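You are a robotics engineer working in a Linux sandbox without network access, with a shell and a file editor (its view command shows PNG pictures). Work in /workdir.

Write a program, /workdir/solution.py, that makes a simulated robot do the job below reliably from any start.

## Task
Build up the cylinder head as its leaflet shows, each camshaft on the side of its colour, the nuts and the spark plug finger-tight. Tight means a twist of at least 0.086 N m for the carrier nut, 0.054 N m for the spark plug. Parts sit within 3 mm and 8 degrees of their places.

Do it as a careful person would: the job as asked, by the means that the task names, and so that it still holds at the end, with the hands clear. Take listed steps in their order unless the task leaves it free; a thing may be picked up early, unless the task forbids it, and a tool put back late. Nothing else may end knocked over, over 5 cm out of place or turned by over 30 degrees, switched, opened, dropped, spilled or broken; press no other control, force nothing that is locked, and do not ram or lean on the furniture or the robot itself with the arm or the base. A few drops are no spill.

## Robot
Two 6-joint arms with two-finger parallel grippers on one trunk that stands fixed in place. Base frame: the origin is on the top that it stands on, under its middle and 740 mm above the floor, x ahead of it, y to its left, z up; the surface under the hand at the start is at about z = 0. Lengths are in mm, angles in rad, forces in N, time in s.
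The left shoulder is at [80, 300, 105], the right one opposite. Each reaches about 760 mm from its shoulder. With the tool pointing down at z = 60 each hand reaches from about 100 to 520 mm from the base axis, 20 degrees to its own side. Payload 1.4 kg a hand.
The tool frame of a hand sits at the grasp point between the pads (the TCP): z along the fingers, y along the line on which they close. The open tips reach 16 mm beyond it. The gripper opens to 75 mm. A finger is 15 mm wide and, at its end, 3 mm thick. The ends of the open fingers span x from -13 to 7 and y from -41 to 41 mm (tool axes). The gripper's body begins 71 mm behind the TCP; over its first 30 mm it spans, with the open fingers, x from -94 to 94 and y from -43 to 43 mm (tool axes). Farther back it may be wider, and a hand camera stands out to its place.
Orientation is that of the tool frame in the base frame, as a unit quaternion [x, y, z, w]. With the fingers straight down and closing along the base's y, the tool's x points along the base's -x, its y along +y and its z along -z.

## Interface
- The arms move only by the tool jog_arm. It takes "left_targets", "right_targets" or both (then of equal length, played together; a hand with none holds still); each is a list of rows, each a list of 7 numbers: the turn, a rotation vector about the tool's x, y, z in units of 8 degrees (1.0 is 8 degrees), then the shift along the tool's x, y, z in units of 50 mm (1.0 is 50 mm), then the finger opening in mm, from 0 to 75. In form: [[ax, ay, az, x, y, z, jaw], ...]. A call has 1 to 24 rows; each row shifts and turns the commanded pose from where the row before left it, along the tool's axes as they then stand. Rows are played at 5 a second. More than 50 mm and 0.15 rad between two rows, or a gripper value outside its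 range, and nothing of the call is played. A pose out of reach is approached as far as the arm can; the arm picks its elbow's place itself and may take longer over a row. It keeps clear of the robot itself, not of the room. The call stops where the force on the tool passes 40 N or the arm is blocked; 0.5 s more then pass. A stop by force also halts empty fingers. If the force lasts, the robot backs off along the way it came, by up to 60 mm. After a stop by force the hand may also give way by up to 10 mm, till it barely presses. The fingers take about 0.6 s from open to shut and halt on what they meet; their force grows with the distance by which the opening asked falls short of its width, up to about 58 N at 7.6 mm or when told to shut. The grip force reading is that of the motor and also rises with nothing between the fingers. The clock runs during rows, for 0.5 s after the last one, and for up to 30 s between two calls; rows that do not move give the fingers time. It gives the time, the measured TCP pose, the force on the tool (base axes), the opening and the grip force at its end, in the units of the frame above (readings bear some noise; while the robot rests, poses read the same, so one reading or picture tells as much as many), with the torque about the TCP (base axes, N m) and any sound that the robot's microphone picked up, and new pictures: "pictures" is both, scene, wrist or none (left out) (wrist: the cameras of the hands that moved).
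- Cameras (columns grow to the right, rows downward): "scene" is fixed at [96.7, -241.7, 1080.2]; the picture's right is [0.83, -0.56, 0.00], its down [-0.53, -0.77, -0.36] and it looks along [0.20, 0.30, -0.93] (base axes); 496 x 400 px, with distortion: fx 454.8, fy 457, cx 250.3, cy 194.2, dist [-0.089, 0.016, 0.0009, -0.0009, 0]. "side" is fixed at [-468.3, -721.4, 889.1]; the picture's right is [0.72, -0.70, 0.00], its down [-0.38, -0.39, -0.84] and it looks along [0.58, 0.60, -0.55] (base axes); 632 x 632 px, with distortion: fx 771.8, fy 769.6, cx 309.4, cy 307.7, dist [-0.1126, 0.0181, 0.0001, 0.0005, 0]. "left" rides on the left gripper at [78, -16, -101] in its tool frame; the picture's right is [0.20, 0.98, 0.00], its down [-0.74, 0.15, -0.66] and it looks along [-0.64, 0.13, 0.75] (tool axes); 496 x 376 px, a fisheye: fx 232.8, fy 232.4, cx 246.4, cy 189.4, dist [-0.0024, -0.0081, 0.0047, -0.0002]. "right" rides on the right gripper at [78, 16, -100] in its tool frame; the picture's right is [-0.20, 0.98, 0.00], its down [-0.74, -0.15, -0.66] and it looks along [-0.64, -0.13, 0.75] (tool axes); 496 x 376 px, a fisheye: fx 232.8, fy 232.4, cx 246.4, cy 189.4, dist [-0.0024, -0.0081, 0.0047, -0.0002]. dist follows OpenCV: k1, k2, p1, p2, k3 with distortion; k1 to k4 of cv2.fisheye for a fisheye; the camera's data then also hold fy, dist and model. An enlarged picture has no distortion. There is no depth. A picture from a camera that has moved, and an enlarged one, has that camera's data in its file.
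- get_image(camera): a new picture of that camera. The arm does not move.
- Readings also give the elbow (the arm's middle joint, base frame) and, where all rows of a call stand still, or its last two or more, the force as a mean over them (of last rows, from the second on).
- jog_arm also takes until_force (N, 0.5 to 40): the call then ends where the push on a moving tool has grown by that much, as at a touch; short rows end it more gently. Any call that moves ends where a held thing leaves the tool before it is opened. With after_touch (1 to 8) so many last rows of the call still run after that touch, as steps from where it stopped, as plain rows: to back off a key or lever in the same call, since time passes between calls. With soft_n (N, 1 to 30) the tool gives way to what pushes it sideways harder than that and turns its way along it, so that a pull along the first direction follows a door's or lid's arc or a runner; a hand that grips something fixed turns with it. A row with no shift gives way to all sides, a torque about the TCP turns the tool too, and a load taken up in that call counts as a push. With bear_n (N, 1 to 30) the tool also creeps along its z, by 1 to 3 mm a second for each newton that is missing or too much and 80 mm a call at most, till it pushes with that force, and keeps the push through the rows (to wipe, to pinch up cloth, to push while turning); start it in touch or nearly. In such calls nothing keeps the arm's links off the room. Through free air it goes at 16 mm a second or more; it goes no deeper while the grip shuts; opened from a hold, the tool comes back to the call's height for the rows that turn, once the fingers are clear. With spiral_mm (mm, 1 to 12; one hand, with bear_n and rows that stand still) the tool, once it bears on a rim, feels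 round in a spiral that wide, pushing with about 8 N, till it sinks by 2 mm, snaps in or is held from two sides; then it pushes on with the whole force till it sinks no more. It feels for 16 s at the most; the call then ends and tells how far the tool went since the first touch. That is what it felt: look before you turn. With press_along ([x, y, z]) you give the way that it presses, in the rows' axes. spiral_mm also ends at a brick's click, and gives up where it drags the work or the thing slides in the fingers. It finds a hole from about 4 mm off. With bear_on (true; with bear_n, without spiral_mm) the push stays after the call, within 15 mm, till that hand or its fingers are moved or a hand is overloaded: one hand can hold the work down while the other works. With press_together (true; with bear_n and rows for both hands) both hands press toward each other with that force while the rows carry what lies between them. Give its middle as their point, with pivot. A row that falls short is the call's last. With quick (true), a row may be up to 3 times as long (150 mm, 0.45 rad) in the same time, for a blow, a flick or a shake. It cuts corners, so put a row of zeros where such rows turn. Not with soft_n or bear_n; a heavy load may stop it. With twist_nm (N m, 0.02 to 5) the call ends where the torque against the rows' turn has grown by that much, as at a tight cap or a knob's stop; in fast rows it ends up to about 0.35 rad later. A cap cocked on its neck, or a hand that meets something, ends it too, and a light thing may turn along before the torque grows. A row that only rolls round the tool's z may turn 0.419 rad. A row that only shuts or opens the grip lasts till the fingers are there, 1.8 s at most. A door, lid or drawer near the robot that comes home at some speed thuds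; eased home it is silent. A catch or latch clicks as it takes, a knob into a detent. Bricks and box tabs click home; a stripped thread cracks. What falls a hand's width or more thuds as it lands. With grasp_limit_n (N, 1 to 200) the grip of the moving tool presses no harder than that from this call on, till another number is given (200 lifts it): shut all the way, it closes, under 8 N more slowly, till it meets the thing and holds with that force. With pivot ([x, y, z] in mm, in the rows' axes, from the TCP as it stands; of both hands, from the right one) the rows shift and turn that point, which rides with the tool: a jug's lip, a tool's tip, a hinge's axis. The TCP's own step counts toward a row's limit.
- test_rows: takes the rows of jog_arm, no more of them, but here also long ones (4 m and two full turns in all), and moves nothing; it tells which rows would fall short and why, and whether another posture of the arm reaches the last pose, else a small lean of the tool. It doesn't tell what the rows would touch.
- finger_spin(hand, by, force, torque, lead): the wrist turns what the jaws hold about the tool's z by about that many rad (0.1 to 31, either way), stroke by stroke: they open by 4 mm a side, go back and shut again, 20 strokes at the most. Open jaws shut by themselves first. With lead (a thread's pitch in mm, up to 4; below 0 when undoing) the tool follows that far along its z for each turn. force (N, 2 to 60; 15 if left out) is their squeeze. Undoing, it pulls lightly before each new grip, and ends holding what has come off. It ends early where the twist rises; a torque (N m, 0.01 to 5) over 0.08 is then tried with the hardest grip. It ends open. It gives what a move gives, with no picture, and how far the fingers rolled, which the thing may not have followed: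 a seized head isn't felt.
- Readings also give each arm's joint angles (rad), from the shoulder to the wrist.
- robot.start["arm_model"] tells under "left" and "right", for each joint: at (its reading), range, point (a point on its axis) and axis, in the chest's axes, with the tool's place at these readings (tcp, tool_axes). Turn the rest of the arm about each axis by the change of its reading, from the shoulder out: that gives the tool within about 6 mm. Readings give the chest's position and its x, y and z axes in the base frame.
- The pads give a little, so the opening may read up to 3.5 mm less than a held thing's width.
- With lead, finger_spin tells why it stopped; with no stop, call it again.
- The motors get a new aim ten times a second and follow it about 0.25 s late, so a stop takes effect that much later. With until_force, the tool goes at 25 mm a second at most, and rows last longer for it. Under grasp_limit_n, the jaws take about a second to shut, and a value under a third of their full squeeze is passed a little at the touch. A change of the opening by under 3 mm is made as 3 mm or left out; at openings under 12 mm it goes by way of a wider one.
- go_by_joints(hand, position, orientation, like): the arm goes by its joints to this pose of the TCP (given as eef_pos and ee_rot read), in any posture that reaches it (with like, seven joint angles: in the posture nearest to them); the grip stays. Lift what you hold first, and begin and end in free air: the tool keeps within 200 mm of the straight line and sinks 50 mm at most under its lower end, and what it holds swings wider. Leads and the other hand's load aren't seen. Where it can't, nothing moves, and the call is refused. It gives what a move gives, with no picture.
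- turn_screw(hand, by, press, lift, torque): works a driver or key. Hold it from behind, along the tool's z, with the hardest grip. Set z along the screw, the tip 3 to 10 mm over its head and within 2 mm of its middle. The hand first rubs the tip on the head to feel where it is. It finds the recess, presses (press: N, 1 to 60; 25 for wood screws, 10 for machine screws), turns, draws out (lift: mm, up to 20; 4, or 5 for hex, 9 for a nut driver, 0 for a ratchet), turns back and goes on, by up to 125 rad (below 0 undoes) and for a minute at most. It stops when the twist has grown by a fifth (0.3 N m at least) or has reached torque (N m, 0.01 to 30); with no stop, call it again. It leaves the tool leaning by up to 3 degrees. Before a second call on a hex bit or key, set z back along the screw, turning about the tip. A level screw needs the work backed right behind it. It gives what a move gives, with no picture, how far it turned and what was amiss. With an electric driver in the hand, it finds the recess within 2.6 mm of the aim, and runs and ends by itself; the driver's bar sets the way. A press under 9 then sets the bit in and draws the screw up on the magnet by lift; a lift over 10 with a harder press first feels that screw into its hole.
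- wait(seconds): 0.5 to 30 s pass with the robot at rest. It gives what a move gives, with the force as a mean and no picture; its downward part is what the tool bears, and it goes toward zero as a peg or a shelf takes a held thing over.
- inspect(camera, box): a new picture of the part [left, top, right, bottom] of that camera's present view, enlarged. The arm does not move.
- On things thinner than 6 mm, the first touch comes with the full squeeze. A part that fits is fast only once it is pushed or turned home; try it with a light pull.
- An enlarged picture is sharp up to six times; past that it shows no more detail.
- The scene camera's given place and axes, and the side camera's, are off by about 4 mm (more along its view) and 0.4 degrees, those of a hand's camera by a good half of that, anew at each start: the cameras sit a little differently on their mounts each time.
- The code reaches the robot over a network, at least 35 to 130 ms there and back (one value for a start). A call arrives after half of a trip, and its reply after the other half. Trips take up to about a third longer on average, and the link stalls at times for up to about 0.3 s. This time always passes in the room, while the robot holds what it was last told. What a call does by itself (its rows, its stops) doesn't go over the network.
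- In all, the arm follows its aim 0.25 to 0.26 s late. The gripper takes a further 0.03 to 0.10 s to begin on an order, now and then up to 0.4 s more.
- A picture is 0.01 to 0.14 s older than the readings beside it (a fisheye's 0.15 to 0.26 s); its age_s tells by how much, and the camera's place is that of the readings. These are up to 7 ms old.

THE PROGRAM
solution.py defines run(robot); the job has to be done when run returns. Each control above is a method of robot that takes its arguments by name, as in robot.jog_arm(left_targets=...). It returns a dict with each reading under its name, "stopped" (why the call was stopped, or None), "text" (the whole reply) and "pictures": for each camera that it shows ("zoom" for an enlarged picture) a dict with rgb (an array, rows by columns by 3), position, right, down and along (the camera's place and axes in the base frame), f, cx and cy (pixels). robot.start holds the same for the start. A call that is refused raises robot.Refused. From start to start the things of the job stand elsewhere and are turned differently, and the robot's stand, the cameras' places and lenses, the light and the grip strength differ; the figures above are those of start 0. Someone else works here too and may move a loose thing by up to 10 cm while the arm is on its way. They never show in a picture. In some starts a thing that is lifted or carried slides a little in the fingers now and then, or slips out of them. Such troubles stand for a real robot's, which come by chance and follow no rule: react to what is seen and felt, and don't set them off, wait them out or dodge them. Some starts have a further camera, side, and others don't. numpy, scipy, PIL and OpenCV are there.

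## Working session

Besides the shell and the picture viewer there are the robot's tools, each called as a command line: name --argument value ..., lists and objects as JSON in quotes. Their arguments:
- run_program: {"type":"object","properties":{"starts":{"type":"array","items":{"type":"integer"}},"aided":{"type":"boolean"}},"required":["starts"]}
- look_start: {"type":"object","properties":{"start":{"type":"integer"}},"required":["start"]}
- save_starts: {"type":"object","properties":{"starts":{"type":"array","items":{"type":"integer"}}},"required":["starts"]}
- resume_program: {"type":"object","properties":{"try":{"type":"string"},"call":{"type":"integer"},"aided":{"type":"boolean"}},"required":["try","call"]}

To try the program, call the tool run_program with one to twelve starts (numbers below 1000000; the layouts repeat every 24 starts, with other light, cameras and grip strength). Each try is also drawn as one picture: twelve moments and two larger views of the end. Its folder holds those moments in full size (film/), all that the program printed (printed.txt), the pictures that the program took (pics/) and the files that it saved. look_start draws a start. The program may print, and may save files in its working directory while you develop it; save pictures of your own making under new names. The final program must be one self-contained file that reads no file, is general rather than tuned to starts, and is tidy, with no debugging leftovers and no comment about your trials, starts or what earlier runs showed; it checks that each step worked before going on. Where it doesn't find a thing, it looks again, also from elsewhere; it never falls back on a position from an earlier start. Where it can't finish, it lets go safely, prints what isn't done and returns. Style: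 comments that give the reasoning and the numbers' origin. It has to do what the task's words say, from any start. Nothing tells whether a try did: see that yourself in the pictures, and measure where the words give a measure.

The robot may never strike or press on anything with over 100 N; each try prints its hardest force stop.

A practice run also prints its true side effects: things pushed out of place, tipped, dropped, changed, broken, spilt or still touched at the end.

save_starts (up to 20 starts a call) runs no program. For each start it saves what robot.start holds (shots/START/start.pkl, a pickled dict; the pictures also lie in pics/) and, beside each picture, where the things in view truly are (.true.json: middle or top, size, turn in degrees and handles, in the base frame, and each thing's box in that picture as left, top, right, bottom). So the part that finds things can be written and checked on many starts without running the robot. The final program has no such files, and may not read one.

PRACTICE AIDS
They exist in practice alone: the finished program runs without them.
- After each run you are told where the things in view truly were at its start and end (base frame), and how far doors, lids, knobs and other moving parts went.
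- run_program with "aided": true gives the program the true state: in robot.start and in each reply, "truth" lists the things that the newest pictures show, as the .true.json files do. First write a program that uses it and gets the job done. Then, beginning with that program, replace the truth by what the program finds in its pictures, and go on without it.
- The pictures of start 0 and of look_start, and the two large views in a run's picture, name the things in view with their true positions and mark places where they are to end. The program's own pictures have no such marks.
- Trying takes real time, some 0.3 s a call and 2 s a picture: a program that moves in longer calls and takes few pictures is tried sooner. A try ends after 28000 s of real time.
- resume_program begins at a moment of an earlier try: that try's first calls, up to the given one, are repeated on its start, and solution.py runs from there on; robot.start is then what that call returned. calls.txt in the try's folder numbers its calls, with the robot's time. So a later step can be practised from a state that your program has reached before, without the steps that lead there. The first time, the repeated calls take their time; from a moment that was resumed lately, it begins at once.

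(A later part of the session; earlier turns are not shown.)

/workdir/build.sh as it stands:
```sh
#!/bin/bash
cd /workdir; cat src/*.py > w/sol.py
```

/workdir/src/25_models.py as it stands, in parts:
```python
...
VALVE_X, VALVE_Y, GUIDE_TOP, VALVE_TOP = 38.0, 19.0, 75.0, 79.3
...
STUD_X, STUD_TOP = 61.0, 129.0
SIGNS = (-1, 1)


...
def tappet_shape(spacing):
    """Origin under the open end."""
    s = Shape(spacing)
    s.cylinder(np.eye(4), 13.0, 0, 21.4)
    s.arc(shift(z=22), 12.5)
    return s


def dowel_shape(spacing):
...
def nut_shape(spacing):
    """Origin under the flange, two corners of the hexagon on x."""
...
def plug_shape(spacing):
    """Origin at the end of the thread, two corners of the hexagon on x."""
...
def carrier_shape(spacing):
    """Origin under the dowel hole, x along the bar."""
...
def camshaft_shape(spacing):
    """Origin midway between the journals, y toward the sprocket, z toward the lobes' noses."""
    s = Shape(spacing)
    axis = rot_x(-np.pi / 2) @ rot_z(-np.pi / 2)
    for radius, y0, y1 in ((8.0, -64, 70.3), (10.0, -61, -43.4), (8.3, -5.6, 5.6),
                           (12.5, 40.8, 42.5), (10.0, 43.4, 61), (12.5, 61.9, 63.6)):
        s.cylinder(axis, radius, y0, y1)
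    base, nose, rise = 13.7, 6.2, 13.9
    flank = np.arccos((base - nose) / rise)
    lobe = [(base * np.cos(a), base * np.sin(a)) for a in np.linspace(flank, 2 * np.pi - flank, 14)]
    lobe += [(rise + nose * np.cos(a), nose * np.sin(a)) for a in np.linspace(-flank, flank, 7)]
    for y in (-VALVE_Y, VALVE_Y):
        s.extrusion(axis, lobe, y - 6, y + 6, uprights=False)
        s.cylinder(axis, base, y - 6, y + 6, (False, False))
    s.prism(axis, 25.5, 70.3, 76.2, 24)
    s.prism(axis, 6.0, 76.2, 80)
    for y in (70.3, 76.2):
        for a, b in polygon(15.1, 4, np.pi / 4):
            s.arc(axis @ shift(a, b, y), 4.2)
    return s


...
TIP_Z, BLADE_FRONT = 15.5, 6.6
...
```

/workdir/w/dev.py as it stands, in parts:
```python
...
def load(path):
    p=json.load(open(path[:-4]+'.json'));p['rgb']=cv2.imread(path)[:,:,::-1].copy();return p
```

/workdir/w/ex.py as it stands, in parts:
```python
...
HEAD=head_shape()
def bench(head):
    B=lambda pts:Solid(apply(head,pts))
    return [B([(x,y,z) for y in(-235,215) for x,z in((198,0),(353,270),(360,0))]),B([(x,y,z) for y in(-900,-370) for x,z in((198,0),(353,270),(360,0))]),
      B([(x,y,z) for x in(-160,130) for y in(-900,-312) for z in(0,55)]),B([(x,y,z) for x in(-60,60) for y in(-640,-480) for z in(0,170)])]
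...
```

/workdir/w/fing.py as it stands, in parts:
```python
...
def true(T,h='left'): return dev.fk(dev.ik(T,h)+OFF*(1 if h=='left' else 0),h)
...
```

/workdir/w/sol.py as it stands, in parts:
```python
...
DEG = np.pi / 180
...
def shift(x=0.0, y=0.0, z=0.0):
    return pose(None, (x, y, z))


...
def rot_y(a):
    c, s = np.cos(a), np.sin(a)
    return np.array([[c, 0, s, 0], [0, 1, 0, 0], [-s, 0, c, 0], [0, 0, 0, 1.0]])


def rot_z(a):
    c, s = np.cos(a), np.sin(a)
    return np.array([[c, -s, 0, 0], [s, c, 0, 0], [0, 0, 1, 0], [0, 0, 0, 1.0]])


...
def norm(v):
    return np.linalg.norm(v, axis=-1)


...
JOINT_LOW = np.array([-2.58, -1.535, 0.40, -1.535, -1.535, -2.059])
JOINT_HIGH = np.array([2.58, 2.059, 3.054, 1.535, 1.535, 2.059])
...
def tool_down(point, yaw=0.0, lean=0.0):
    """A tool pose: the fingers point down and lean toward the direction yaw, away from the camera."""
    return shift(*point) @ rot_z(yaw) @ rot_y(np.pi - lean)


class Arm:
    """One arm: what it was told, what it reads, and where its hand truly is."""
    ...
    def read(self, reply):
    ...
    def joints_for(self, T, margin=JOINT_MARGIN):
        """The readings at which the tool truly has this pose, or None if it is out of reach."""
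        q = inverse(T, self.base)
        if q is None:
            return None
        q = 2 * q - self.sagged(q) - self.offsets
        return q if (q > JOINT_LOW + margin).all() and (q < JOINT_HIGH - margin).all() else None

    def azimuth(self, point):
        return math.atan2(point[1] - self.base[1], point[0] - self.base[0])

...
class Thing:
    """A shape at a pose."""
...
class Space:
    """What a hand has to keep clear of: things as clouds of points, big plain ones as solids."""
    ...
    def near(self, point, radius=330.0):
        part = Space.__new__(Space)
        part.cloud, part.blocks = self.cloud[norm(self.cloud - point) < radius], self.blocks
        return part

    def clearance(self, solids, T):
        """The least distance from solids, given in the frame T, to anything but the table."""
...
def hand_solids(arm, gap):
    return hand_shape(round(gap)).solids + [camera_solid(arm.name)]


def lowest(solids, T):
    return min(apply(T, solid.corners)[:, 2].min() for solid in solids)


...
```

```bash
cd /workdir; cat src/50_calibrate.py w/ex.py solution.py w/dbg.py
```

```text
# ---------------------------------------------------------------------------
# Calibration. The hand and its camera lie some degrees off the readings, as
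# if each joint's zero were off; views of the head tell by how much.
# ---------------------------------------------------------------------------
OFFSET_SPREAD = np.array([8, 10, 10, 20, 40, 60]) * 1e-3
HEAD_MIDDLE = (0, 0, 75)


def find_mount(arm):
    """Place the camera in the tool frame by how it sees its own open fingers."""
    view = arm.look(apply(arm.pose, (0, 0, 2)), 58)
    view.screens = []
    found = search(view, hand_shape(round(arm.gap)), [view.tool], 6,
                   lambda T: doubt(T, [3, 3, 3, 1e-4, 1e-4, 1e-4]), (0, 0, 10), level=False)
    support, T, _ = found[0]
    if support > 0.6:
        arm.mount = inv(T) @ view.tool @ arm.mount
    return support > 0.6


def solve_offsets(arm, sightings, head, head_spread):
    """Fit an arm's offsets to (link angles, head in the tool frame) pairs; gives the head's pose too."""
    # A single view is good to about 0.4 mm and 0.1 degree, the joints' play included.
    noise = np.array([0.4, 0.4, 0.4, 0.002, 0.002, 0.002])

    def placed(x):
        return head @ shift(x[6], x[7]) @ rot_z(x[8])

    def misses(x):
        return np.concatenate([to_step(inv(forward(links + x[:6], arm.base)) @ placed(x) @ inv(seen)) / noise
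                               for links, seen in sightings] + [x / spread])

    spread = np.r_[OFFSET_SPREAD, head_spread]
    x = least_squares(misses, np.r_[arm.offsets, 0, 0, 0], x_scale=spread, loss="soft_l1", f_scale=2.0).x
    arm.offsets = x[:6]
    return placed(x)
"""experiment helpers"""
from dbg import *
from sol import *
HEAD=head_shape()
def bench(head):
    B=lambda pts:Solid(apply(head,pts))
    return [B([(x,y,z) for y in(-235,215) for x,z in((198,0),(353,270),(360,0))]),B([(x,y,z) for y in(-900,-370) for x,z in((198,0),(353,270),(360,0))]),
      B([(x,y,z) for x in(-160,130) for y in(-900,-312) for z in(0,55)]),B([(x,y,z) for x in(-60,60) for y in(-640,-480) for z in(0,170)])]
class X:
    def __init__(s,robot,start):
        s.r=Rec(robot);s.L=Arm(s.r,'left');s.R=Arm(s.r,'right');s.head=pickle.load(open('/workdir/w/heads.pkl','rb'))[start];s.head=shift(*s.head[:2,3]);s.h0=s.head;s.things=[];s.sight=[]
    def space(s,without=()): return Space([Thing(HEAD,s.head)]+[t for t in s.things if t not in without],bench(s.head))
    def go(s,A,T,without=()):
        q=A.joints_for(T);assert q is not None,('unreach',T[:3,3]);A.follow(route(A,q,s.space(without)))
    def see_head(s,A,first=False,point=HEAD_MIDDLE,rad=105,label='head'):
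        v=A.look(apply(s.head,point),rad)
        if A.held: v.screens.append((A.held[0],v.tool@A.held[1]))
        v.screens+=[(t.shape,t.pose) for t in s.things if norm(t.pose[:2,3]-s.head[:2,3])<90]
        if first:
            gs=[v.tool@rot_z(a*DEG)@inv(v.tool)@s.head for a in(-6,-3,0,3,6)]
            su,T,I=search(v,HEAD,gs,22,lambda T:doubt(T,[8,8,8,.05,.05,.05]),HEAD_MIDDLE,False,6)[0]
        else: su,T,I=search(v,HEAD,[s.head],5,lambda T:doubt(T,[3,3,3,.01,.01,.01]),HEAD_MIDDLE,False,2)[0]
        show(v,[(HEAD,T)],f'{label} {su:.2f}');return v,su,T
    def calibrate(s,A):
        az=A.azimuth(s.head[:3,3]);c=s.head[:3,3]
        for i,(yaw,lean,back,z) in enumerate(((0,.15,60,165),(1.0,.15,50,165),(-1.0,.15,50,165),(0,.6,130,130))):
            p=c-back*np.array([np.cos(az),np.sin(az),0])+[0,0,z];T=tool_down(p,az+yaw,lean)
            q=lifted(A,T,0);A.follow(route(A,q,s.space()))
            if i==0: print('mount',find_mount(A),A.mount[:3,3])
            v,su,T=s.see_head(A,i<2)
            if su>.6: s.sight.append((v.links,inv(v.tool)@T));e=to_step(inv(s.head)@T);s.head=solve_offsets(A,s.sight,s.h0,[6,6,.01])
            print('cal',round(su,2),e[:3],e[3:]/DEG,A.offsets*1e3,s.head[:2,3])
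    def grasp(s,floor,lean): return tool_down((0,0,floor+6.5*abs(np.sin(lean))),0,lean)@shift(z=-TIP_Z)
    def pick(s,A,th,G,width,turns=(0,),anchor=(0,0,10),rad=32,up=45):
        A.jaw=width+12;T=th.pose@G;s.go(A,shift(z=up)@T)
        v=A.look(apply(th.pose,anchor),rad)
        su,P,I=search(v,th.shape,[th.pose@rot_z(a) for a in turns],10,lambda T:doubt(T,[5,5,.7,.003,.003,.2]),anchor)[0];show(v,[(th.shape,P)],f'pick {su:.2f}')
        print('part',round(su,2),P[:3,3]-th.pose[:3,3]);th.pose=P if len(turns)>1 or rad>50 else shift(*P[:3,3]);T=th.pose@G;tip=(0,0,TIP_Z)
        A.move(shift(z=16)@T);A.settle(shift(z=16)@T,tip,1.2,4);A.move(shift(z=1)@T,6);A.settle(T,tip,1.2,.9,1.5*DEG,2.5*DEG);e=A.error(T,tip)
        A.grip(0);print('grasp',e[:3],A.gap,A.reply[A.name+'_grip_force']);A.held=(th.shape,inv(A.pose)@th.pose);s.things.remove(th)
        A.move(shift(z=up)@A.pose,8);s.inhand(A,anchor,rad*.6 if rad<50 else rad)
    def inhand(s,A,anchor,rad):
        sh,H=A.held;v=A.look(apply(A.pose@H,anchor),rad);H=shift(y=-H[1,3])@H;F=v.tool@shift(z=10)
        su,P,I=search(v,sh,[v.tool@H],3,lambda T:doubt(T,[2,.2,2,.005,.06,.005],F)+np.diag([0,0,0,0,0,.01]),anchor,False)[0];show(v,[(sh,P)],f'inhand {su:.2f}')
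        N=inv(v.tool)@P;e=to_step(inv(shift(z=10))@N@inv(H)@shift(z=10));print('inhand',round(su,2),e[:3],e[3:]/DEG,'sd',np.sqrt(np.diag(np.linalg.inv(I+np.eye(6)*1e-2)))[:3]);A.held=(sh,N)
    def aim(s,A,seat,yaw,above,off=(0,0),rad=60,tol=.3):
        sh,H=A.held;p=H[:3,3];head=s.head
        def goal(h,z):
            T=h@shift(off[0],off[1],z)@seat@inv(H)
            if yaw is None: return T
            c=h@shift(off[0],off[1],z)@seat;return c@rot_z(yaw-np.arctan2(T[1,1],T[0,1])+np.pi/2)@inv(H)
        s.go(A,goal(head,above+22));v,su,head=s.see_head(A);print('head',round(su,2),to_step(inv(s.head)@head)[:3]);A.move(goal(head,above+2),6)
        for k in range(3):
            n=s.r.n;ok=A.settle(goal(head,above),p,tol,1.0,1.*DEG,2*DEG if yaw is not None else .3*DEG);v=A.look(apply(head@seat,(0,0,above-8)),rad);v.screens+=[(sh,v.tool@H)]+[(t.shape,t.pose) for t in s.things if norm(t.pose[:2,3]-s.head[:2,3])<90]
            head,_=fit([v],HEAD,head,doubt(head,[1,1,1,.003,.003,.003],v.tool),[1.2,.8,.5,.3]);e=A.error(goal(head,above),p);su=v.support(HEAD,head)[0];v.screens.pop(1);show(v,[(HEAD,head),(sh,v.tool@H)],f'aim {su:.2f}')
            print('aim',ok,s.r.n-n,e[:3],e[3:]/DEG)
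            if norm(e[:2])<tol*1.5: break
        return lambda z:goal(head,z)
    def state(s,A,G,l=''):
        e=A.error(G,A.held[1][:3,3] if A.held else (0,0,15));print(l,-e[:3],e[3:]/DEG,'F',A.reply[A.name+'_ft_force'],'lag',((A.command-A.q)*1e3).round() if A.command is not None else None,[l for l in A.reply['text'].split('\n') if 'sound' in l or 'hear' in l])
import sys; sys.path.insert(0,'/workdir/w')
from ex import *
def run(robot):
    x=X(robot,9);A=x.L;x.calibrate(A);tp=tappet_shape(1.5);dw=dowel_shape(1.)
    x.things=[Thing(tp,shift(313,243)),Thing(tp,shift(128,242)),Thing(dw,shift(236,129)),Thing(tp,shift(515,336))];a,b,c,d=x.things
    for th,yaw,seat,rim,fl,w,pyaw,lean in((a,-1.2,shift(-38,-19,62),13,13,26,-.6,.15),(c,-.8,shift(0,-52,84),14,15,10,-.6,.15),(d,0.2,shift(38,19,62),13,13,26,-.9,.25)):
        G=rot_z(yaw)@x.grasp(fl,lean);x.pick(A,th,G,w)
        g=x.aim(A,seat,pyaw,rim+(6 if w>20 else 2))
        for z in np.arange(rim+(3 if w>20 else -1),-1,-3.):
            A.move(g(z),6,False);x.state(A,g(0),f'z{z}')
        A.grip(w+6);A.held=None;A.move(shift(z=45)@A.pose,8);th.pose=x.head@seat
        v=A.look(apply(th.pose,(0,0,18)),35);show(v,[(th.shape,th.pose)],'after');x.things.append(th)
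"""development wrapper: records calls, draws overlays"""
import sys,pickle,time,os
sys.path.insert(0,'/workdir/w')
import numpy as np,cv2,sol,viz
np.set_printoptions(precision=2,suppress=True,linewidth=170)
N=[0]
def show(view,items,label='',s=1.3):
    N[0]+=1;os.makedirs('dbg',exist_ok=True);cv2.imwrite(f'dbg/{N[0]:03d}_{label.split()[0] if label else ""}.jpg',viz.draw(view,items,s,f'{N[0]} {label}'),[1,90])
class Rec:
    def __init__(s,robot): s.r=robot;s.start=robot.start;s.Refused=robot.Refused;s.n=0;s.f=open('rec.pkl','wb');pickle.dump(robot.start,s.f)
    def __getattr__(s,name):
        def call(**k):
            s.n+=1
            try: r=getattr(s.r,name)(**k)
            except s.r.Refused as e: pickle.dump((name,k,str(e)),s.f);s.f.flush();raise
            pickle.dump((name,k,r),s.f);s.f.flush();return r
        return call
def calls(run):
    f=open(f'{run}/rec.pkl','rb');out=[pickle.load(f)]
    try:
        while 1: out.append(pickle.load(f))
    except EOFError: return out
```

```bash
cd /workdir; ls shots/9 shots/9/pics; python3 - <<'E'
import json
for s in (9,):
    d=json.load(open(f'shots/{s}/pics/000_scene.true.json'))
    print(type(d), d.keys() if isinstance(d,dict) else '')
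    for t in (d if isinstance(d,list) else d.get('things',d)): print(t)
E
cat w/viz.py w/mont.py w/heads.py
```

```text
shots/9:
pics
start.pkl

shots/9/pics:
000_left.json
000_left.png
000_left.true.json
000_right.json
000_right.png
000_right.true.json
000_scene.json
000_scene.png
000_scene.true.json
000_side.json
000_side.png
000_side.true.json
<class 'dict'> dict_keys(['time_s', 'things'])
{'name': 'blue inlet camshaft', 'centre': [452.0, 285.0, 34.0], 'size': [144.0, 51.0, 51.0], 'yaw': -90.0, 'tilt': 0, 'foot_top_z': [9.0, 60.0], 'box': [138, 133, 195, 158]}
{'name': 'red exhaust camshaft', 'centre': [368.0, 285.0, 34.0], 'size': [144.0, 51.0, 51.0], 'yaw': -90.0, 'tilt': 0, 'foot_top_z': [9.0, 60.0], 'box': [123, 164, 184, 188]}
{'name': 'bucket tappet', 'centre': [313.0, 243.0, 11.0], 'size': [26.0, 26.0, 22.0], 'yaw': -104.0, 'tilt': 0, 'foot_top_z': [0.0, 22.0], 'box': [159, 199, 171, 213]}
{'name': 'bucket tappet', 'centre': [536.0, 183.0, 11.0], 'size': [26.0, 26.0, 22.0], 'yaw': 98.0, 'tilt': 0, 'foot_top_z': [0.0, 22.0], 'box': [210, 126, 221, 139]}
{'name': 'bucket tappet', 'centre': [128.0, 242.0, 11.0], 'size': [26.0, 26.0, 22.0], 'yaw': 97.0, 'tilt': 0, 'foot_top_z': [0.0, 22.0], 'box': [133, 275, 147, 289]}
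{'name': 'bucket tappet', 'centre': [515.0, 336.0, 11.0], 'size': [26.0, 26.0, 22.0], 'yaw': 86.0, 'tilt': 0, 'foot_top_z': [0.0, 22.0]}
{'name': 'dowel pin', 'centre': [236.0, 129.0, 12.0], 'size': [10.0, 10.0, 24.0], 'yaw': -93.0, 'tilt': 0, 'foot_top_z': [0.0, 24.0], 'box': [199, 245, 205, 252]}
{'name': 'cam carrier', 'centre': [318.0, -116.0, 9.0], 'size': [18.0, 139.0, 18.0], 'yaw': 133.0, 'tilt': 0, 'foot_top_z': [0.0, 18.0], 'box': [296, 213, 335, 268]}
{'name': 'dowel pin', 'centre': [515.0, 24.0, 12.0], 'size': [10.0, 10.0, 24.0], 'yaw': 154.0, 'tilt': 0, 'foot_top_z': [0.0, 24.0], 'box': [273, 149, 277, 157]}
{'name': 'cam carrier', 'centre': [267.0, 226.0, 9.0], 'size': [18.0, 139.0, 18.0], 'yaw': 176.0, 'tilt': 0, 'foot_top_z': [0.0, 18.0], 'box': [137, 213, 196, 240]}
{'name': 'carrier nut', 'centre': [269.0, -24.0, 6.0], 'size': [16.0, 16.0, 11.0], 'yaw': 0.0, 'tilt': 0, 'foot_top_z': [0.0, 11.0], 'box': [268, 248, 275, 255]}
{'name': 'carrier nut', 'centre': [522.0, -8.0, 6.0], 'size': [16.0, 16.0, 11.0], 'yaw': 1.0, 'tilt': 0, 'foot_top_z': [0.0, 11.0], 'box': [285, 151, 291, 158]}
{'name': 'carrier nut', 'centre': [157.0, 78.0, 6.0], 'size': [16.0, 16.0, 11.0], 'yaw': 109.0, 'tilt': 0, 'foot_top_z': [0.0, 11.0], 'box': [211, 285, 218, 293]}
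{'name': 'carrier nut', 'centre': [547.0, -192.0, 6.0], 'size': [16.0, 16.0, 11.0], 'yaw': 139.0, 'tilt': 0, 'foot_top_z': [0.0, 11.0], 'box': [359, 158, 366, 166]}
{'name': 'spark plug', 'centre': [426.0, -123.0, 48.0], 'size': [18.0, 16.0, 73.0], 'yaw': -101.0, 'tilt': 0, 'foot_top_z': [11.0, 84.0], 'box': [325, 184, 334, 199]}
{'name': 'large golden gear', 'centre': [377.0, -285.0, 19.0], 'size': [59.0, 57.0, 14.0], 'yaw': -90.0, 'tilt': 0, 'foot_top_z': [12.0, 26.0], 'box': [380, 218, 407, 245]}
import cv2, numpy as np
def draw(view,items,s=1.5,label=None):
    im=cv2.resize(view.rgb[:,:,::-1].copy(),None,fx=s,fy=s,interpolation=cv2.INTER_CUBIC)
    for k,(shape,T) in enumerate(items):
        _,px,n=view.outline(shape,T)
        if len(px)==0: continue
        m,st=view.nearest_edges(px,n,1.5)
        for p,q in zip(px,st):
            cv2.circle(im,tuple(np.round(((p+.5)*s-.5)*8).astype(int)),8,(0,255,0) if q>.25 else (255,0,255),-1,cv2.LINE_AA,3)
    if label is not None: cv2.putText(im,str(label),(3,16),0,0.5,(0,255,255),1)
    return im
import cv2, numpy as np, sys
def mont(ims, cols, scale=1.0, labels=None):
    ims=[cv2.resize(i,None,fx=scale,fy=scale,interpolation=cv2.INTER_CUBIC if scale>1 else cv2.INTER_AREA) if scale!=1 else i.copy() for i in ims]
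    h=max(i.shape[0] for i in ims); w=max(i.shape[1] for i in ims)
    rows=(len(ims)+cols-1)//cols
    out=np.zeros((rows*h,cols*w,3),np.uint8)
    for k,i in enumerate(ims):
        if i.ndim==2: i=cv2.cvtColor(i,cv2.COLOR_GRAY2BGR)
        if labels: cv2.putText(i,str(labels[k]),(3,16),0,0.5,(0,255,255),1)
        out[k//cols*h:k//cols*h+i.shape[0],k%cols*w:k%cols*w+i.shape[1]]=i
    return out
if __name__=='__main__':
    out=sys.argv[1]; cols=int(sys.argv[2]); sc=float(sys.argv[3]); fs=sys.argv[4:]
    cv2.imwrite(out,mont([cv2.imread(f) for f in fs],cols,sc,[f.split('/')[-1][:-4] for f in fs]))
from sol import *
import dev,pickle,viz
from mont import mont
sh=head_shape();out={};ims=[]
for s in range(24):
    d=pickle.load(open(f'../shots/{s}/start.pkl','rb'));best=[]
    for cam in('scene','side'):
        p=d['pictures'][cam];C=camera_pose(p)
        guess=np.array([400,90 if s not in(2,5,8,10,12,17,18,20) else (230 if s==5 else 390),60.])
        c=apply(inv(C),guess);f=c[2]*1.2;n=480
        K=np.array([[p['f'],0,p['cx']],[0,p['fy'],p['cy']],[0,0,1]]);cx,cy=n/2-f*c[:2]/c[2]
        m=cv2.initUndistortRectifyMap(K,np.array(p['dist']),None,np.array([[f,0,cx],[0,f,cy],[0,0,1]]),(n,n),cv2.CV_32FC1)
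        v=View(dict(rgb=cv2.remap(p['rgb'],*m,cv2.INTER_CUBIC),f=f,cx=cx,cy=cy),C);c=[]
        for a in np.radians(np.arange(-12,13,4)):
            T=shift(*guess[:2])@rot_z(a)
            for val,o in peaks(v.slide(sh,T,110,2),1,5):
                c.append((val,shift(*(v.on_plane(v.project(guess)+o,60)-guess))@T))
        val,T=max(c,key=lambda x:x[0]);T,_=fit([v],sh,T,[20,20,.1,.002,.002,.1],[4,3,2,2,1.5]);best.append((val,T,v))
    val,T,v=max(best,key=lambda b:b[0]);out[s]=T;ims.append(viz.draw(v,[(sh,T)],.66,s))
    dist=lambda q:[int(norm(apply(T,q)[:2]-dev.BASE[h][:2])) for h in('left','right')]
    print(s,round(val,2),T[:2,3].round(),round(heading(T)/DEG),'studs',[dist((a*61,b*52,0)) for a in(1,-1) for b in(1,-1)],'plug',dist((0,0,0)))
pickle.dump(out,open('heads.pkl','wb'));cv2.imwrite('m.png',mont(ims,6))
```

View /workdir/shots/9/pics/000_scene.png

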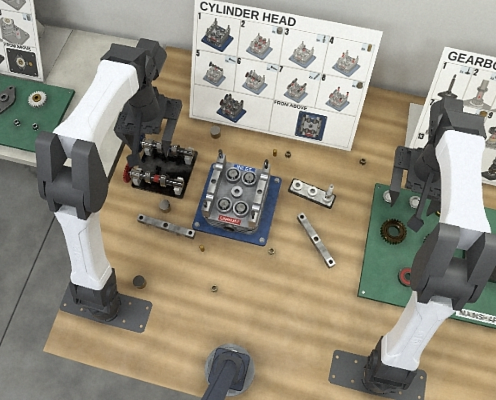

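```bash
cd /workdir; head -20 runs/012_start9/calls.txt; wc -l runs/012_start9/calls.txt; cat runs/012_start9/printed.txt | head -60; ls runs/012_start9 runs/012_start9/dbg; python3 - <<'E'
import json,glob
import numpy as np
for s in range(24):
    seen={}
    for f in glob.glob(f'shots/{s}/pics/*.true.json'):
        for t in json.load(open(f))['things']:
            if 'camshaft' in t['name'] or 'plug' in t['name']: seen[t['name']]=t
    print(s,' | '.join(f"{k[:4]} {t['centre']} yaw {t['yaw']} tilt {t['tilt']} az {np.degrees(np.arctan2(t['centre'][1]-300,t['centre'][0]-60)):.0f}" for k,t in sorted(seen.items())))
E
```

```text
1 1.3 s go_by_joints
2 4.1 s jog_arm
3 4.2 s inspect
4 4.5 s inspect
5 8.4 s jog_arm
6 8.4 s inspect
7 13.9 s jog_arm
8 14.0 s inspect
9 17.6 s jog_arm
10 17.7 s inspect
11 21.1 s jog_arm
12 21.1 s inspect
13 23.4 s jog_arm
14 24.8 s jog_arm
15 26.2 s jog_arm
16 28.1 s jog_arm
17 29.3 s jog_arm
18 31.9 s jog_arm
19 32.0 s inspect
20 36.9 s jog_arm
47 runs/012_start9/calls.txt
mount True [ 76.38 -16.01 -98.66]
cal 0.9 [ 1.04 -8.07 -0.57] [-0.38  0.46 -3.82] [  0.66  -2.38   1.15  -0.4  -19.6  -62.02] [367.25  78.96]
cal 0.92 [ 0.8   1.71 -0.33] [-0.13  0.11  0.31] [ -1.5   -5.88   4.68  -0.37 -21.3  -63.61] [366.9   80.29]
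cal 0.91 [0.65 0.26 0.56] [ 0.01 -0.12  0.12] [ -2.45  -4.62   3.81  -0.24 -20.97 -65.34] [367.    80.01]
cal 0.9 [1.1 0.1 1.4] [-0.14 -0.17  0.28] [ -2.85  -7.87   7.98  -0.23 -20.52 -65.26] [366.2   80.46]
part 0.97 [-1.1   0.56 -1.04]
grasp [-0.64  0.49 -0.22] 25.0 57.5
inhand 0.94 [-1.02  0.32  0.56] [-0.02 -0.51  0.  ] sd [0.1  0.16 0.18]
head 0.91 [0.12 0.09 0.27]
aim True 8 [-0.16 -0.03  0.18] [-0.39  0.38 -0.62]
z16.0 [-0.33 -0.71 15.59] [-0.03  0.08  0.4 ] F [0.5, -0.4, 0.6] lag [ 3.  8.  5. -8. 10.  3.] []
z13.0 [ 0.08 -1.5  13.77] [ 0.11  0.15 -0.  ] F [0.8, -0.7, 1.1] lag [  3.   8.  10. -10.  10.  -6.] []
z10.0 [ 0.47 -0.37  8.84] [0.05 0.14 0.26] F [1.1, -1.4, 1.3] lag [ 1.  8.  1. -3.  9.  3.] []
z7.0 [ 0.43 -0.39  6.53] [0.08 0.13 0.03] F [1.0, -0.5, 0.8] lag [ 1.  9.  3. -5.  9. -9.] []
z4.0 [ 0.03 -1.09  3.29] [0.09 0.19 0.31] F [1.7, -1.4, 0.8] lag [  3.   9.   2.  -3.  10. -11.] []
z1.0 [ 0.69 -0.03  1.47] [0.07 0.17 0.12] F [1.3, -0.4, 0.7] lag [ -0.   9.   6.  -8.  10. -11.] []
part 0.95 [ 0.6   0.09 -0.55]
grasp [0.13 0.42 0.49] 8.6 57.7
inhand 0.86 [ 0.5   0.12 -0.65] [-0.07 -0.38  0.02] sd [0.32 0.24 0.53]
Traceback (most recent call last):
  File "solution.py", line 8, in run
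    g=x.aim(A,seat,pyaw,rim+(6 if w>20 else 2))
  File "/workdir/w/ex.py", line 52, in aim
    s.go(A,goal(head,above+22));v,su,head=s.see_head(A);print('head',round(su,2),to_step(inv(s.head)@head)[:3]);A.move(goal(head,above+2),6)
    ~~~~^^^^^^^^^^^^^^^^^^^^^^^
  File "/workdir/w/ex.py", line 14, in go
    q=A.joints_for(T);assert q is not None,('unreach',T[:3,3]);A.follow(route(A,q,s.space(without)))
                             ^^^^^^^^^^^^^
AssertionError: ('unreach', array([365.14,  29.13, 152.25]))
runs/012_start9:
calls.txt
dbg
film
film.png
pics
printed.txt
rec.pkl
solution.py

runs/012_start9/dbg:
001_head.jpg
002_head.jpg
003_head.jpg
004_head.jpg
005_pick.jpg
006_inhand.jpg
007_head.jpg
008_aim.jpg
009_after.jpg
010_pick.jpg
011_inhand.jpg
0 blue [490.0, 107.0, 18.0] yaw -109.0 tilt 7 az -24 | red  [371.0, 313.0, 34.0] yaw -95.0 tilt 0 az 2 | spar [498.0, -82.0, 48.0] yaw -101.0 tilt 0 az -41
1 blue [439.0, 273.0, 34.0] yaw -92.0 tilt 0 az -4 | red  [355.0, 276.0, 34.0] yaw -92.0 tilt 0 az -5 | spar [484.0, -130.0, 48.0] yaw -91.0 tilt 0 az -45
2 blue [353.0, 529.0, 34.0] yaw -92.0 tilt 0 az 38 | red  [269.0, 532.0, 34.0] yaw -92.0 tilt 0 az 48 | spar [402.0, 88.0, 48.0] yaw -111.0 tilt 0 az -32
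3 blue [503.0, 256.0, 34.0] yaw -93.0 tilt 0 az -6 | red  [420.0, 260.0, 34.0] yaw -93.0 tilt 0 az -6 | spar [477.0, -133.0, 48.0] yaw -110.0 tilt 0 az -46
4 blue [510.0, 280.0, 34.0] yaw -90.0 tilt 0 az -3 | red  [189.0, 2.0, 18.0] yaw -176.0 tilt 126 az -67 | spar [459.0, -168.0, 48.0] yaw -94.0 tilt 0 az -50
5 blue [400.0, 419.0, 34.0] yaw -91.0 tilt 0 az 19 | red  [180.0, 300.0, 18.0] yaw -97.0 tilt 7 az 0 | spar [459.0, -29.0, 48.0] yaw -97.0 tilt 0 az -40
6 blue [433.0, 279.0, 34.0] yaw -91.0 tilt 0 az -3 | red  [235.0, 288.0, 18.0] yaw 104.0 tilt 126 az -4 | spar [513.0, -126.0, 48.0] yaw -87.0 tilt 0 az -43
7 blue [493.0, 71.0, 18.0] yaw 104.0 tilt 7 az -28 | red  [398.0, 259.0, 34.0] yaw -89.0 tilt 0 az -7 | spar [473.0, -172.0, 48.0] yaw -83.0 tilt 0 az -49
8 blue [408.0, 583.0, 34.0] yaw -91.0 tilt 0 az 39 | red  [142.0, 580.0, 18.0] yaw -123.0 tilt 7 az 74 | spar [487.0, 142.0, 48.0] yaw -90.0 tilt 0 az -20
9 blue [452.0, 285.0, 34.0] yaw -90.0 tilt 0 az -2 | red  [368.0, 285.0, 34.0] yaw -90.0 tilt 0 az -3 | spar [426.0, -123.0, 48.0] yaw -101.0 tilt 0 az -49
10 blue [466.0, 593.0, 34.0] yaw -83.0 tilt 0 az 36 | red  [238.0, 290.0, 18.0] yaw 94.0 tilt 7 az -3 | spar [490.0, 202.0, 48.0] yaw -91.0 tilt 0 az -13
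11 blue [457.0, 310.0, 34.0] yaw -88.0 tilt 0 az 1 | cams [415.0, 300.0, 16.0] yaw -88.0 tilt 0 az 0 | red  [373.0, 307.0, 34.0] yaw -88.0 tilt 0 az 1 | spar [458.0, -114.0, 48.0] yaw -82.0 tilt 0 az -46
12 blue [483.0, 610.0, 34.0] yaw -91.0 tilt 0 az 36 | red  [399.0, 611.0, 34.0] yaw -91.0 tilt 0 az 43 | spar [429.0, 108.0, 48.0] yaw -95.0 tilt 0 az -27
13 blue [464.0, 295.0, 34.0] yaw -101.0 tilt 0 az -1 | red  [223.0, 330.0, 18.0] yaw 102.0 tilt 126 az 10 | spar [391.0, -181.0, 48.0] yaw -97.0 tilt 0 az -55
14 blue [479.0, 290.0, 34.0] yaw -85.0 tilt 0 az -1 | red  [215.0, 167.0, 18.0] yaw -160.0 tilt 7 az -41 | spar [450.0, -131.0, 48.0] yaw -110.0 tilt 0 az -48
15 blue [447.0, 353.0, 34.0] yaw -87.0 tilt 0 az 8 | red  [131.0, 102.0, 18.0] yaw 2.0 tilt 7 az -70 | spar [469.0, -147.0, 48.0] yaw -92.0 tilt 0 az -48
16 blue [470.0, 258.0, 34.0] yaw -118.0 tilt 0 az -6 | red  [192.0, 76.0, 18.0] yaw -56.0 tilt 7 az -59 | spar [462.0, -149.0, 48.0] yaw -89.0 tilt 0 az -48
17 blue [424.0, 604.0, 34.0] yaw -93.0 tilt 0 az 40 | red  [340.0, 609.0, 34.0] yaw -93.0 tilt 0 az 48 | spar [499.0, 208.0, 48.0] yaw -88.0 tilt 0 az -12
18 blue [482.0, 602.0, 34.0] yaw -102.0 tilt 0 az 36 | red  [163.0, 531.0, 18.0] yaw 144.0 tilt 126 az 66 | spar [487.0, 206.0, 48.0] yaw -103.0 tilt 0 az -12
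19 blue [501.0, 315.0, 34.0] yaw -100.0 tilt 0 az 2 | red  [418.0, 329.0, 34.0] yaw -100.0 tilt 0 az 5 | spar [511.0, -59.0, 48.0] yaw -90.0 tilt 0 az -39
20 blue [408.0, 588.0, 34.0] yaw -93.0 tilt 0 az 40 | red  [324.0, 591.0, 34.0] yaw -93.0 tilt 0 az 48 | spar [498.0, 178.0, 48.0] yaw -90.0 tilt 0 az -16
21 blue [442.0, 257.0, 34.0] yaw -91.0 tilt 0 az -6 | red  [358.0, 259.0, 34.0] yaw -91.0 tilt 0 az -8 | spar [502.0, -192.0, 48.0] yaw -93.0 tilt 0 az -48
22 blue [222.0, 107.0, 23.0] yaw 2.0 tilt 2 az -50 | red  [428.0, 309.0, 34.0] yaw -86.0 tilt 0 az 1 | spar [483.0, -118.0, 48.0] yaw -107.0 tilt 0 az -45
23 blue [462.0, 292.0, 34.0] yaw -92.0 tilt 0 az -1 | red  [221.0, 126.0, 23.0] yaw 10.0 tilt 2 az -47 | spar [490.0, -161.0, 48.0] yaw -94.0 tilt 0 az -47
```

```bash
cd /workdir; cat > src/55_kinds.py <<'E'


# ---------------------------------------------------------------------------
# The kinds of parts, and how each can be held.
# ---------------------------------------------------------------------------
SPINS = [rot_z(k * 15 * DEG) for k in range(24)]
PITCHES = (0.1, 0.25, 0.4, 0.55)


class Grasp:
    """The tool's pose in a part's frame, the width it closes on, and how much less it is liked."""

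    def __init__(self, T, width, cost=0.0):
        self.pose, self.width, self.cost = T, width, cost


def pinch(floor, pitch):
    """A pinch across y, the fingers pitched toward x, their lowest corner at the height floor."""
    return tool_down((0, 0, floor + BLADE_FRONT * abs(math.sin(pitch))), 0, pitch) @ shift(z=-TIP_Z)


def upright_grasps(floor, width):
    return [Grasp(pinch(floor, pitch), width, abs(pitch - 0.2)) for pitch in PITCHES]


def camshaft_grasps():
    """Pinches of a lobe, from any side of it and with the camera toward either end."""
    grasps = []
    for roll in np.arange(-15, 15) * 12 * DEG:
        # The jaws meet the base circle, or on one side the nose.
        nose = -LOBE_RISE * math.sin(roll)
        low, high = min(-LOBE_BASE, nose - LOBE_NOSE), max(LOBE_BASE, nose + LOBE_NOSE)
        floor = -7.0 if high - low < 2 * LOBE_BASE + 0.1 else min(-7.0, LOBE_RISE * math.cos(roll) - 3.5)
        for y, side, pitch in itertools.product((VALVE_Y, -VALVE_Y), SIGNS, (0.0, 0.2, 0.4)):
            T = rot_y(roll) @ shift((low + high) / 2, y) @ rot_z(side * np.pi / 2) @ pinch(floor, pitch)
            grasps.append(Grasp(T, high - low, pitch + (y < 0) * 1.5 + (high - low - 2 * LOBE_BASE) / 5))
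    return grasps


class Kind:
    def __init__(self, name, shape, middle, grasps, turns, seatings, entry):
        self.name, self.shape, self.middle, self.grasps = name, shape, np.array(middle, float), grasps
        self.radius = norm(shape.corners - middle).max()
        self.turns = turns                        # the turns that leave it as it was
        self.seatings = seatings                  # (cost, turn): the ways it may sit in its seat
        self.entry = entry                        # how far above its seat it first meets the head


ANY_SPIN = [(0.0, T) for T in SPINS]
TAPPET = Kind("tappet", tappet_shape(1.5), (0, 0, 11), upright_grasps(14.0, 26.0), SPINS, ANY_SPIN, 17.5)
PLUG = Kind("spark plug", plug_shape(1.5), (0, 0, 36), upright_grasps(48.0, 10.6), SPINS, ANY_SPIN, 14.0)
DOWEL = Kind("dowel", dowel_shape(1.0), (0, 0, 12), upright_grasps(15.5, 10.0), SPINS, ANY_SPIN, 14.0)
CAMSHAFT = Kind("camshaft", camshaft_shape(2.0), (0, 8, 0), camshaft_grasps(), [np.eye(4)],
                [(2.0 * (k != 0) + abs(k) / 5, rot_y(k * 12 * DEG)) for k in range(-11, 12)], 13.0)
CARRIER = Kind("carrier", carrier_shape(2.0), (0, 0, 9), upright_grasps(4.0, 15.4), SPINS[::12], ANY_SPIN[::12], 31.0)
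NUT = Kind("nut", nut_shape(1.0), (0, 0, 5.5), upright_grasps(2.8, 12.8), SPINS[::4], ANY_SPIN, 13.0)


def rate(arm, T, rise, solids, space):
    """How awkward it is to come straight down to a tool pose from rise above it; inf if it cannot be done."""
    if T[2, 2] > -0.5:
        return np.inf
    ends = [arm.joints_for(shift(z=z) @ T) for z in (0, rise)]
    if ends[0] is None or ends[1] is None or lowest(solids, T) < 1.5:
        return np.inf
    room = np.inf
    for z in np.linspace(0, rise, 2 + int(rise / 20)):
        room = min(room, space.clearance(solids, shift(z=z) @ T))
        if room < 1.0:
            return np.inf
    spare = min(min((q - JOINT_LOW).min(), (JOINT_HIGH - q).min()) for q in ends)
    return 5.0 / room + 0.12 / spare + 0.15 * abs(ends[0][5]) + 3.0 * (1 + T[2, 2])


def stations(arm, grasps, poses, rise, slack, space):
    """For each grasp that serves there, the best of some (cost, pose) of a part: {grasp: (cost, pose)}."""
    best = {}
    space = space.near(poses[0][1][:3, 3])
    for grasp in grasps:
        solids = hand_solids(arm, grasp.width + 2 * slack)
        cost, P = min(((extra + rate(arm, P @ grasp.pose, rise, solids, space), P) for extra, P in poses),
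                      key=lambda option: option[0])
        if cost < np.inf:
            best[grasp] = cost, P
    return best
E
python3 - <<'E'
import re
p='/workdir/src/25_models.py';s=open(p).read()
s=s.replace("""    base, nose, rise = 13.7, 6.2, 13.9
""","""    base, nose, rise = LOBE_BASE, LOBE_NOSE, LOBE_RISE
""").replace("SIGNS = (-1, 1)\n","LOBE_BASE, LOBE_NOSE, LOBE_RISE = 13.7, 6.2, 13.9     # two radii, and how far their centres are apart\nSIGNS = (-1, 1)\n")
open(p,'w').write(s)
E
./build.sh; cd w; cat > t.py <<'E'
from ex import *
import time
class R: start=pickle.load(open('../shots/9/start.pkl','rb'))
A=Arm(R,'left');print(A.base)
for hx,hy in ((366,80),(372,72),(368,380),(310,330)):
  head=shift(hx,hy);things=[Thing(HEAD,head)];print('HEAD',hx,hy)
  steps=[(TAPPET,shift(a*38,b*19,62)) for a in(1,-1) for b in(-1,1)]+[(PLUG,shift(z=59))]+[(DOWEL,shift(0,b*52,84)) for b in(-1,1)]+[(CAMSHAFT,shift(a*38,0,98)) for a in(1,-1)]+[(CARRIER,shift(0,b*52,98)) for b in(-1,1)]+[(NUT,shift(a*61,b*52,116)) for a in(1,-1) for b in(-1,1)]
  for k,S in steps:
    t=time.time();sp=Space(things,bench(head));out=''
    if k in(NUT,PLUG):
        for g in k.grasps:
            out+='\n      '+''.join('.' if (c:=rate(A,head@S@rot_z(A.azimuth((head@S)[:3,3]))@T@g.pose,k.entry+4,hand_solids(A,g.width+8),sp))==np.inf else str(min(9,int(c))) for T in SPINS[12:]+SPINS[:12])
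    else:
        o=stations(A,k.grasps if k is not CAMSHAFT else k.grasps[15*12:16*12],[(c,head@S@T) for c,T in k.seatings],k.entry+6,3,sp)
        out=' '.join(f"{k.grasps.index(g)%12}:{c:.1f}/{(np.arctan2((P@g.pose)[1,1],(P@g.pose)[0,1])-np.pi/2)/DEG%360:.0f}" for g,(c,P) in o.items())
    print(k.name,S[:2,3],f'{time.time()-t:.1f}s',out);things.append(Thing(k.shape,head@S))
E
python3 t.py
```

```text
[ 60. 300. 105.]
HEAD 366 80
tappet [ 38. -19.] 0.7s 1:4.5/15 2:3.7/345 3:4.1/345
tappet [38. 19.] 0.1s 0:5.0/300 1:4.1/285 2:4.2/255 3:4.4/315
tappet [-38. -19.] 0.1s 0:5.3/30 1:4.9/30 2:4.0/255 3:4.2/315
tappet [-38.  19.] 0.1s 0:5.2/255 1:4.9/255 2:4.4/285 3:4.3/315
spark plug [0. 0.] 0.0s 
      ......2211111111122.....
      .......11000000011......
      .......11000000011......
      .......11100000111......
dowel [  0. -52.] 0.1s 1:3.2/330 2:2.7/330 3:2.9/330
dowel [ 0. 52.] 0.1s 0:3.6/315 1:3.0/315 2:2.9/270 3:2.9/270
camshaft [38.  0.] 0.1s 1:1.6/270 2:1.6/270 6:7.8/270 7:4.6/270 8:1.9/270
camshaft [-38.   0.] 0.6s 0:1.9/270 1:1.3/270 2:1.4/270 7:4.1/270 8:1.8/270
carrier [  0. -52.] 0.0s 1:2.4/0 2:2.0/0 3:2.2/0
carrier [ 0. 52.] 0.0s 0:2.6/0 1:2.1/0 2:1.9/0 3:2.2/0
nut [ 61. -52.] 0.0s 
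      ........................
      ........................
      .........3222222........
      ........332233233.......
nut [61. 52.] 0.1s 
      ........................
      ........332222233.......
      ........322222223.......
      .......43233223334......
nut [-61. -52.] 0.1s 
      ........433333333.......
      .......33222122223......
      .......33322122233......
      .......33232223223......
nut [-61.  52.] 0.1s 
      .....333222222222233....
      ......3322212222223.....
      .......33221222222......
      .......32322222223......
HEAD 372 72
tappet [ 38. -19.] 0.1s 1:4.5/15 2:3.7/345 3:4.1/345
tappet [38. 19.] 0.1s 0:5.1/300 1:4.1/285 2:4.3/255 3:4.4/315
tappet [-38. -19.] 0.1s 0:5.3/30 1:5.0/30 2:4.0/255 3:4.2/315
tappet [-38.  19.] 0.1s 0:5.2/255 1:4.9/255 2:4.4/285 3:4.3/315
spark plug [0. 0.] 0.0s 
      .......22211111222......
      .......11000000011......
      .......11000000011......
      .......11100000111......
dowel [  0. -52.] 0.1s 1:3.2/330 2:2.7/330 3:2.9/330
dowel [ 0. 52.] 0.1s 0:3.7/315 1:3.0/315 2:2.9/270 3:2.9/270
camshaft [38.  0.] 0.1s 1:1.7/270 2:1.6/270 6:7.8/270 7:4.9/270 8:2.0/270
camshaft [-38.   0.] 0.1s 0:2.0/270 1:1.3/270 2:1.4/270 7:4.1/270 8:1.8/270
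carrier [  0. -52.] 0.0s 1:2.6/0 2:2.0/0 3:2.3/0
carrier [ 0. 52.] 0.0s 0:2.9/0 1:2.1/0 2:1.9/0 3:2.2/0
nut [ 61. -52.] 0.0s 
      ........................
      ........................
      .........3222223........
      ........332233233.......
nut [61. 52.] 0.1s 
      ........................
      ........432222234.......
      ........322222223.......
      .......53233222334......
nut [-61. -52.] 0.1s 
      ..........33333.........
      .......33222122233......
      .......33322122233......
      .......33232223223......
nut [-61.  52.] 0.1s 
      .....333222222222233....
      ......3322212222223.....
      .......33221222222......
      .......32322222223......
HEAD 368 380
tappet [ 38. -19.] 0.1s 0:5.2/75 1:4.1/15 2:3.7/345 3:4.1/345
tappet [38. 19.] 0.1s 0:4.9/300 1:4.5/285 2:3.8/60 3:4.2/60
tappet [-38. -19.] 0.1s 0:4.9/30 1:4.6/30 2:4.7/300 3:4.5/315
tappet [-38.  19.] 0.1s 0:5.4/330 1:5.0/30 2:4.8/120 3:4.3/45
spark plug [0. 0.] 0.0s 
      .....111110000011111....
      ......1100000000011.....
      ......2110000000112.....
      .......11100000111......
dowel [  0. -52.] 0.1s 0:3.4/15 1:3.0/15 2:2.7/330 3:3.0/330
dowel [ 0. 52.] 0.1s 0:3.8/0 1:3.2/30 2:3.3/30 3:3.2/330
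camshaft [38.  0.] 0.1s 0:2.0/270 1:2.6/270 3:7.8/90 4:4.4/90 5:2.1/90 6:7.9/270 7:4.9/270 9:2.0/90 10:1.6/90 11:1.9/90
camshaft [-38.   0.] 0.1s 0:1.8/270 1:2.0/270 4:4.2/90 5:2.0/90 7:4.6/270 8:3.7/270 9:1.7/90 10:1.5/90 11:1.7/90
carrier [  0. -52.] 0.0s 0:2.0/0 1:1.7/0 2:1.8/0 3:2.1/0
carrier [ 0. 52.] 0.0s 0:2.4/0 1:2.0/0 2:1.9/0 3:2.1/0
nut [ 61. -52.] 0.1s 
      ........433333334.......
      .......33222222233......
      .......33222222223......
      .......33322222233......
nut [61. 52.] 0.1s 
      ........................
      ........322222223.......
      .......43222222224......
      .......43222222234......
nut [-61. -52.] 0.1s 
      .....332222222222233....
      ......3222222222223.....
      .......22222222223......
      .......32222222223......
nut [-61.  52.] 0.1s 
      .....332222222222233....
      ......3222221212233.....
      .......22222121233......
      .......22322222233......
HEAD 310 330
tappet [ 38. -19.] 0.1s 0:5.1/75 1:4.2/15 2:3.7/345 3:4.1/345
tappet [38. 19.] 0.1s 0:4.8/300 1:4.3/285 2:3.9/60 3:4.2/60
tappet [-38. -19.] 0.1s 0:5.0/30 1:4.6/30 2:4.6/300 3:4.5/315
tappet [-38.  19.] 0.1s 0:5.4/330 1:5.1/30 2:5.0/285 3:4.4/45
spark plug [0. 0.] 0.0s 
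      ....21111000000011112...
      .....211000000000112....
      ......2110000000112.....
      .......11100000111......
dowel [  0. -52.] 0.1s 0:3.4/15 1:3.1/15 2:2.7/330 3:2.9/330
dowel [ 0. 52.] 0.1s 0:3.7/0 1:3.2/30 2:3.3/315 3:3.2/330
camshaft [38.  0.] 0.1s 0:1.8/270 1:1.8/270 2:2.9/270 3:7.8/90 4:4.3/90 5:2.2/90 6:7.8/270 7:4.5/270 8:2.6/270 9:1.8/90 10:1.6/90 11:2.0/90
camshaft [-38.   0.] 0.1s 0:1.9/270 1:2.0/270 4:4.3/90 5:2.2/90 7:4.6/270 8:2.9/270 9:1.8/90 10:1.7/90 11:2.2/90
carrier [  0. -52.] 0.0s 0:1.9/0 1:1.7/0 2:1.8/0 3:2.1/0
carrier [ 0. 52.] 0.0s 0:2.1/0 1:2.0/0 2:1.9/0 3:2.1/0
nut [ 61. -52.] 0.1s 
      .....333222222222333....
      ......3322222222224.....
      .......32222222233......
      .......33323223333......
nut [61. 52.] 0.1s 
      .....433222222223333....
      ......4322222222233.....
      .......33222222223......
      .......32222222323......
nut [-61. -52.] 0.1s 
      ......4322222222233.....
      .......32222222223......
      .......42222222223......
      ........322222222.......
nut [-61.  52.] 0.1s 
      ......3222222222233.....
      ......4222222222234.....
      .......32222222223......
      .......42322222234......
```

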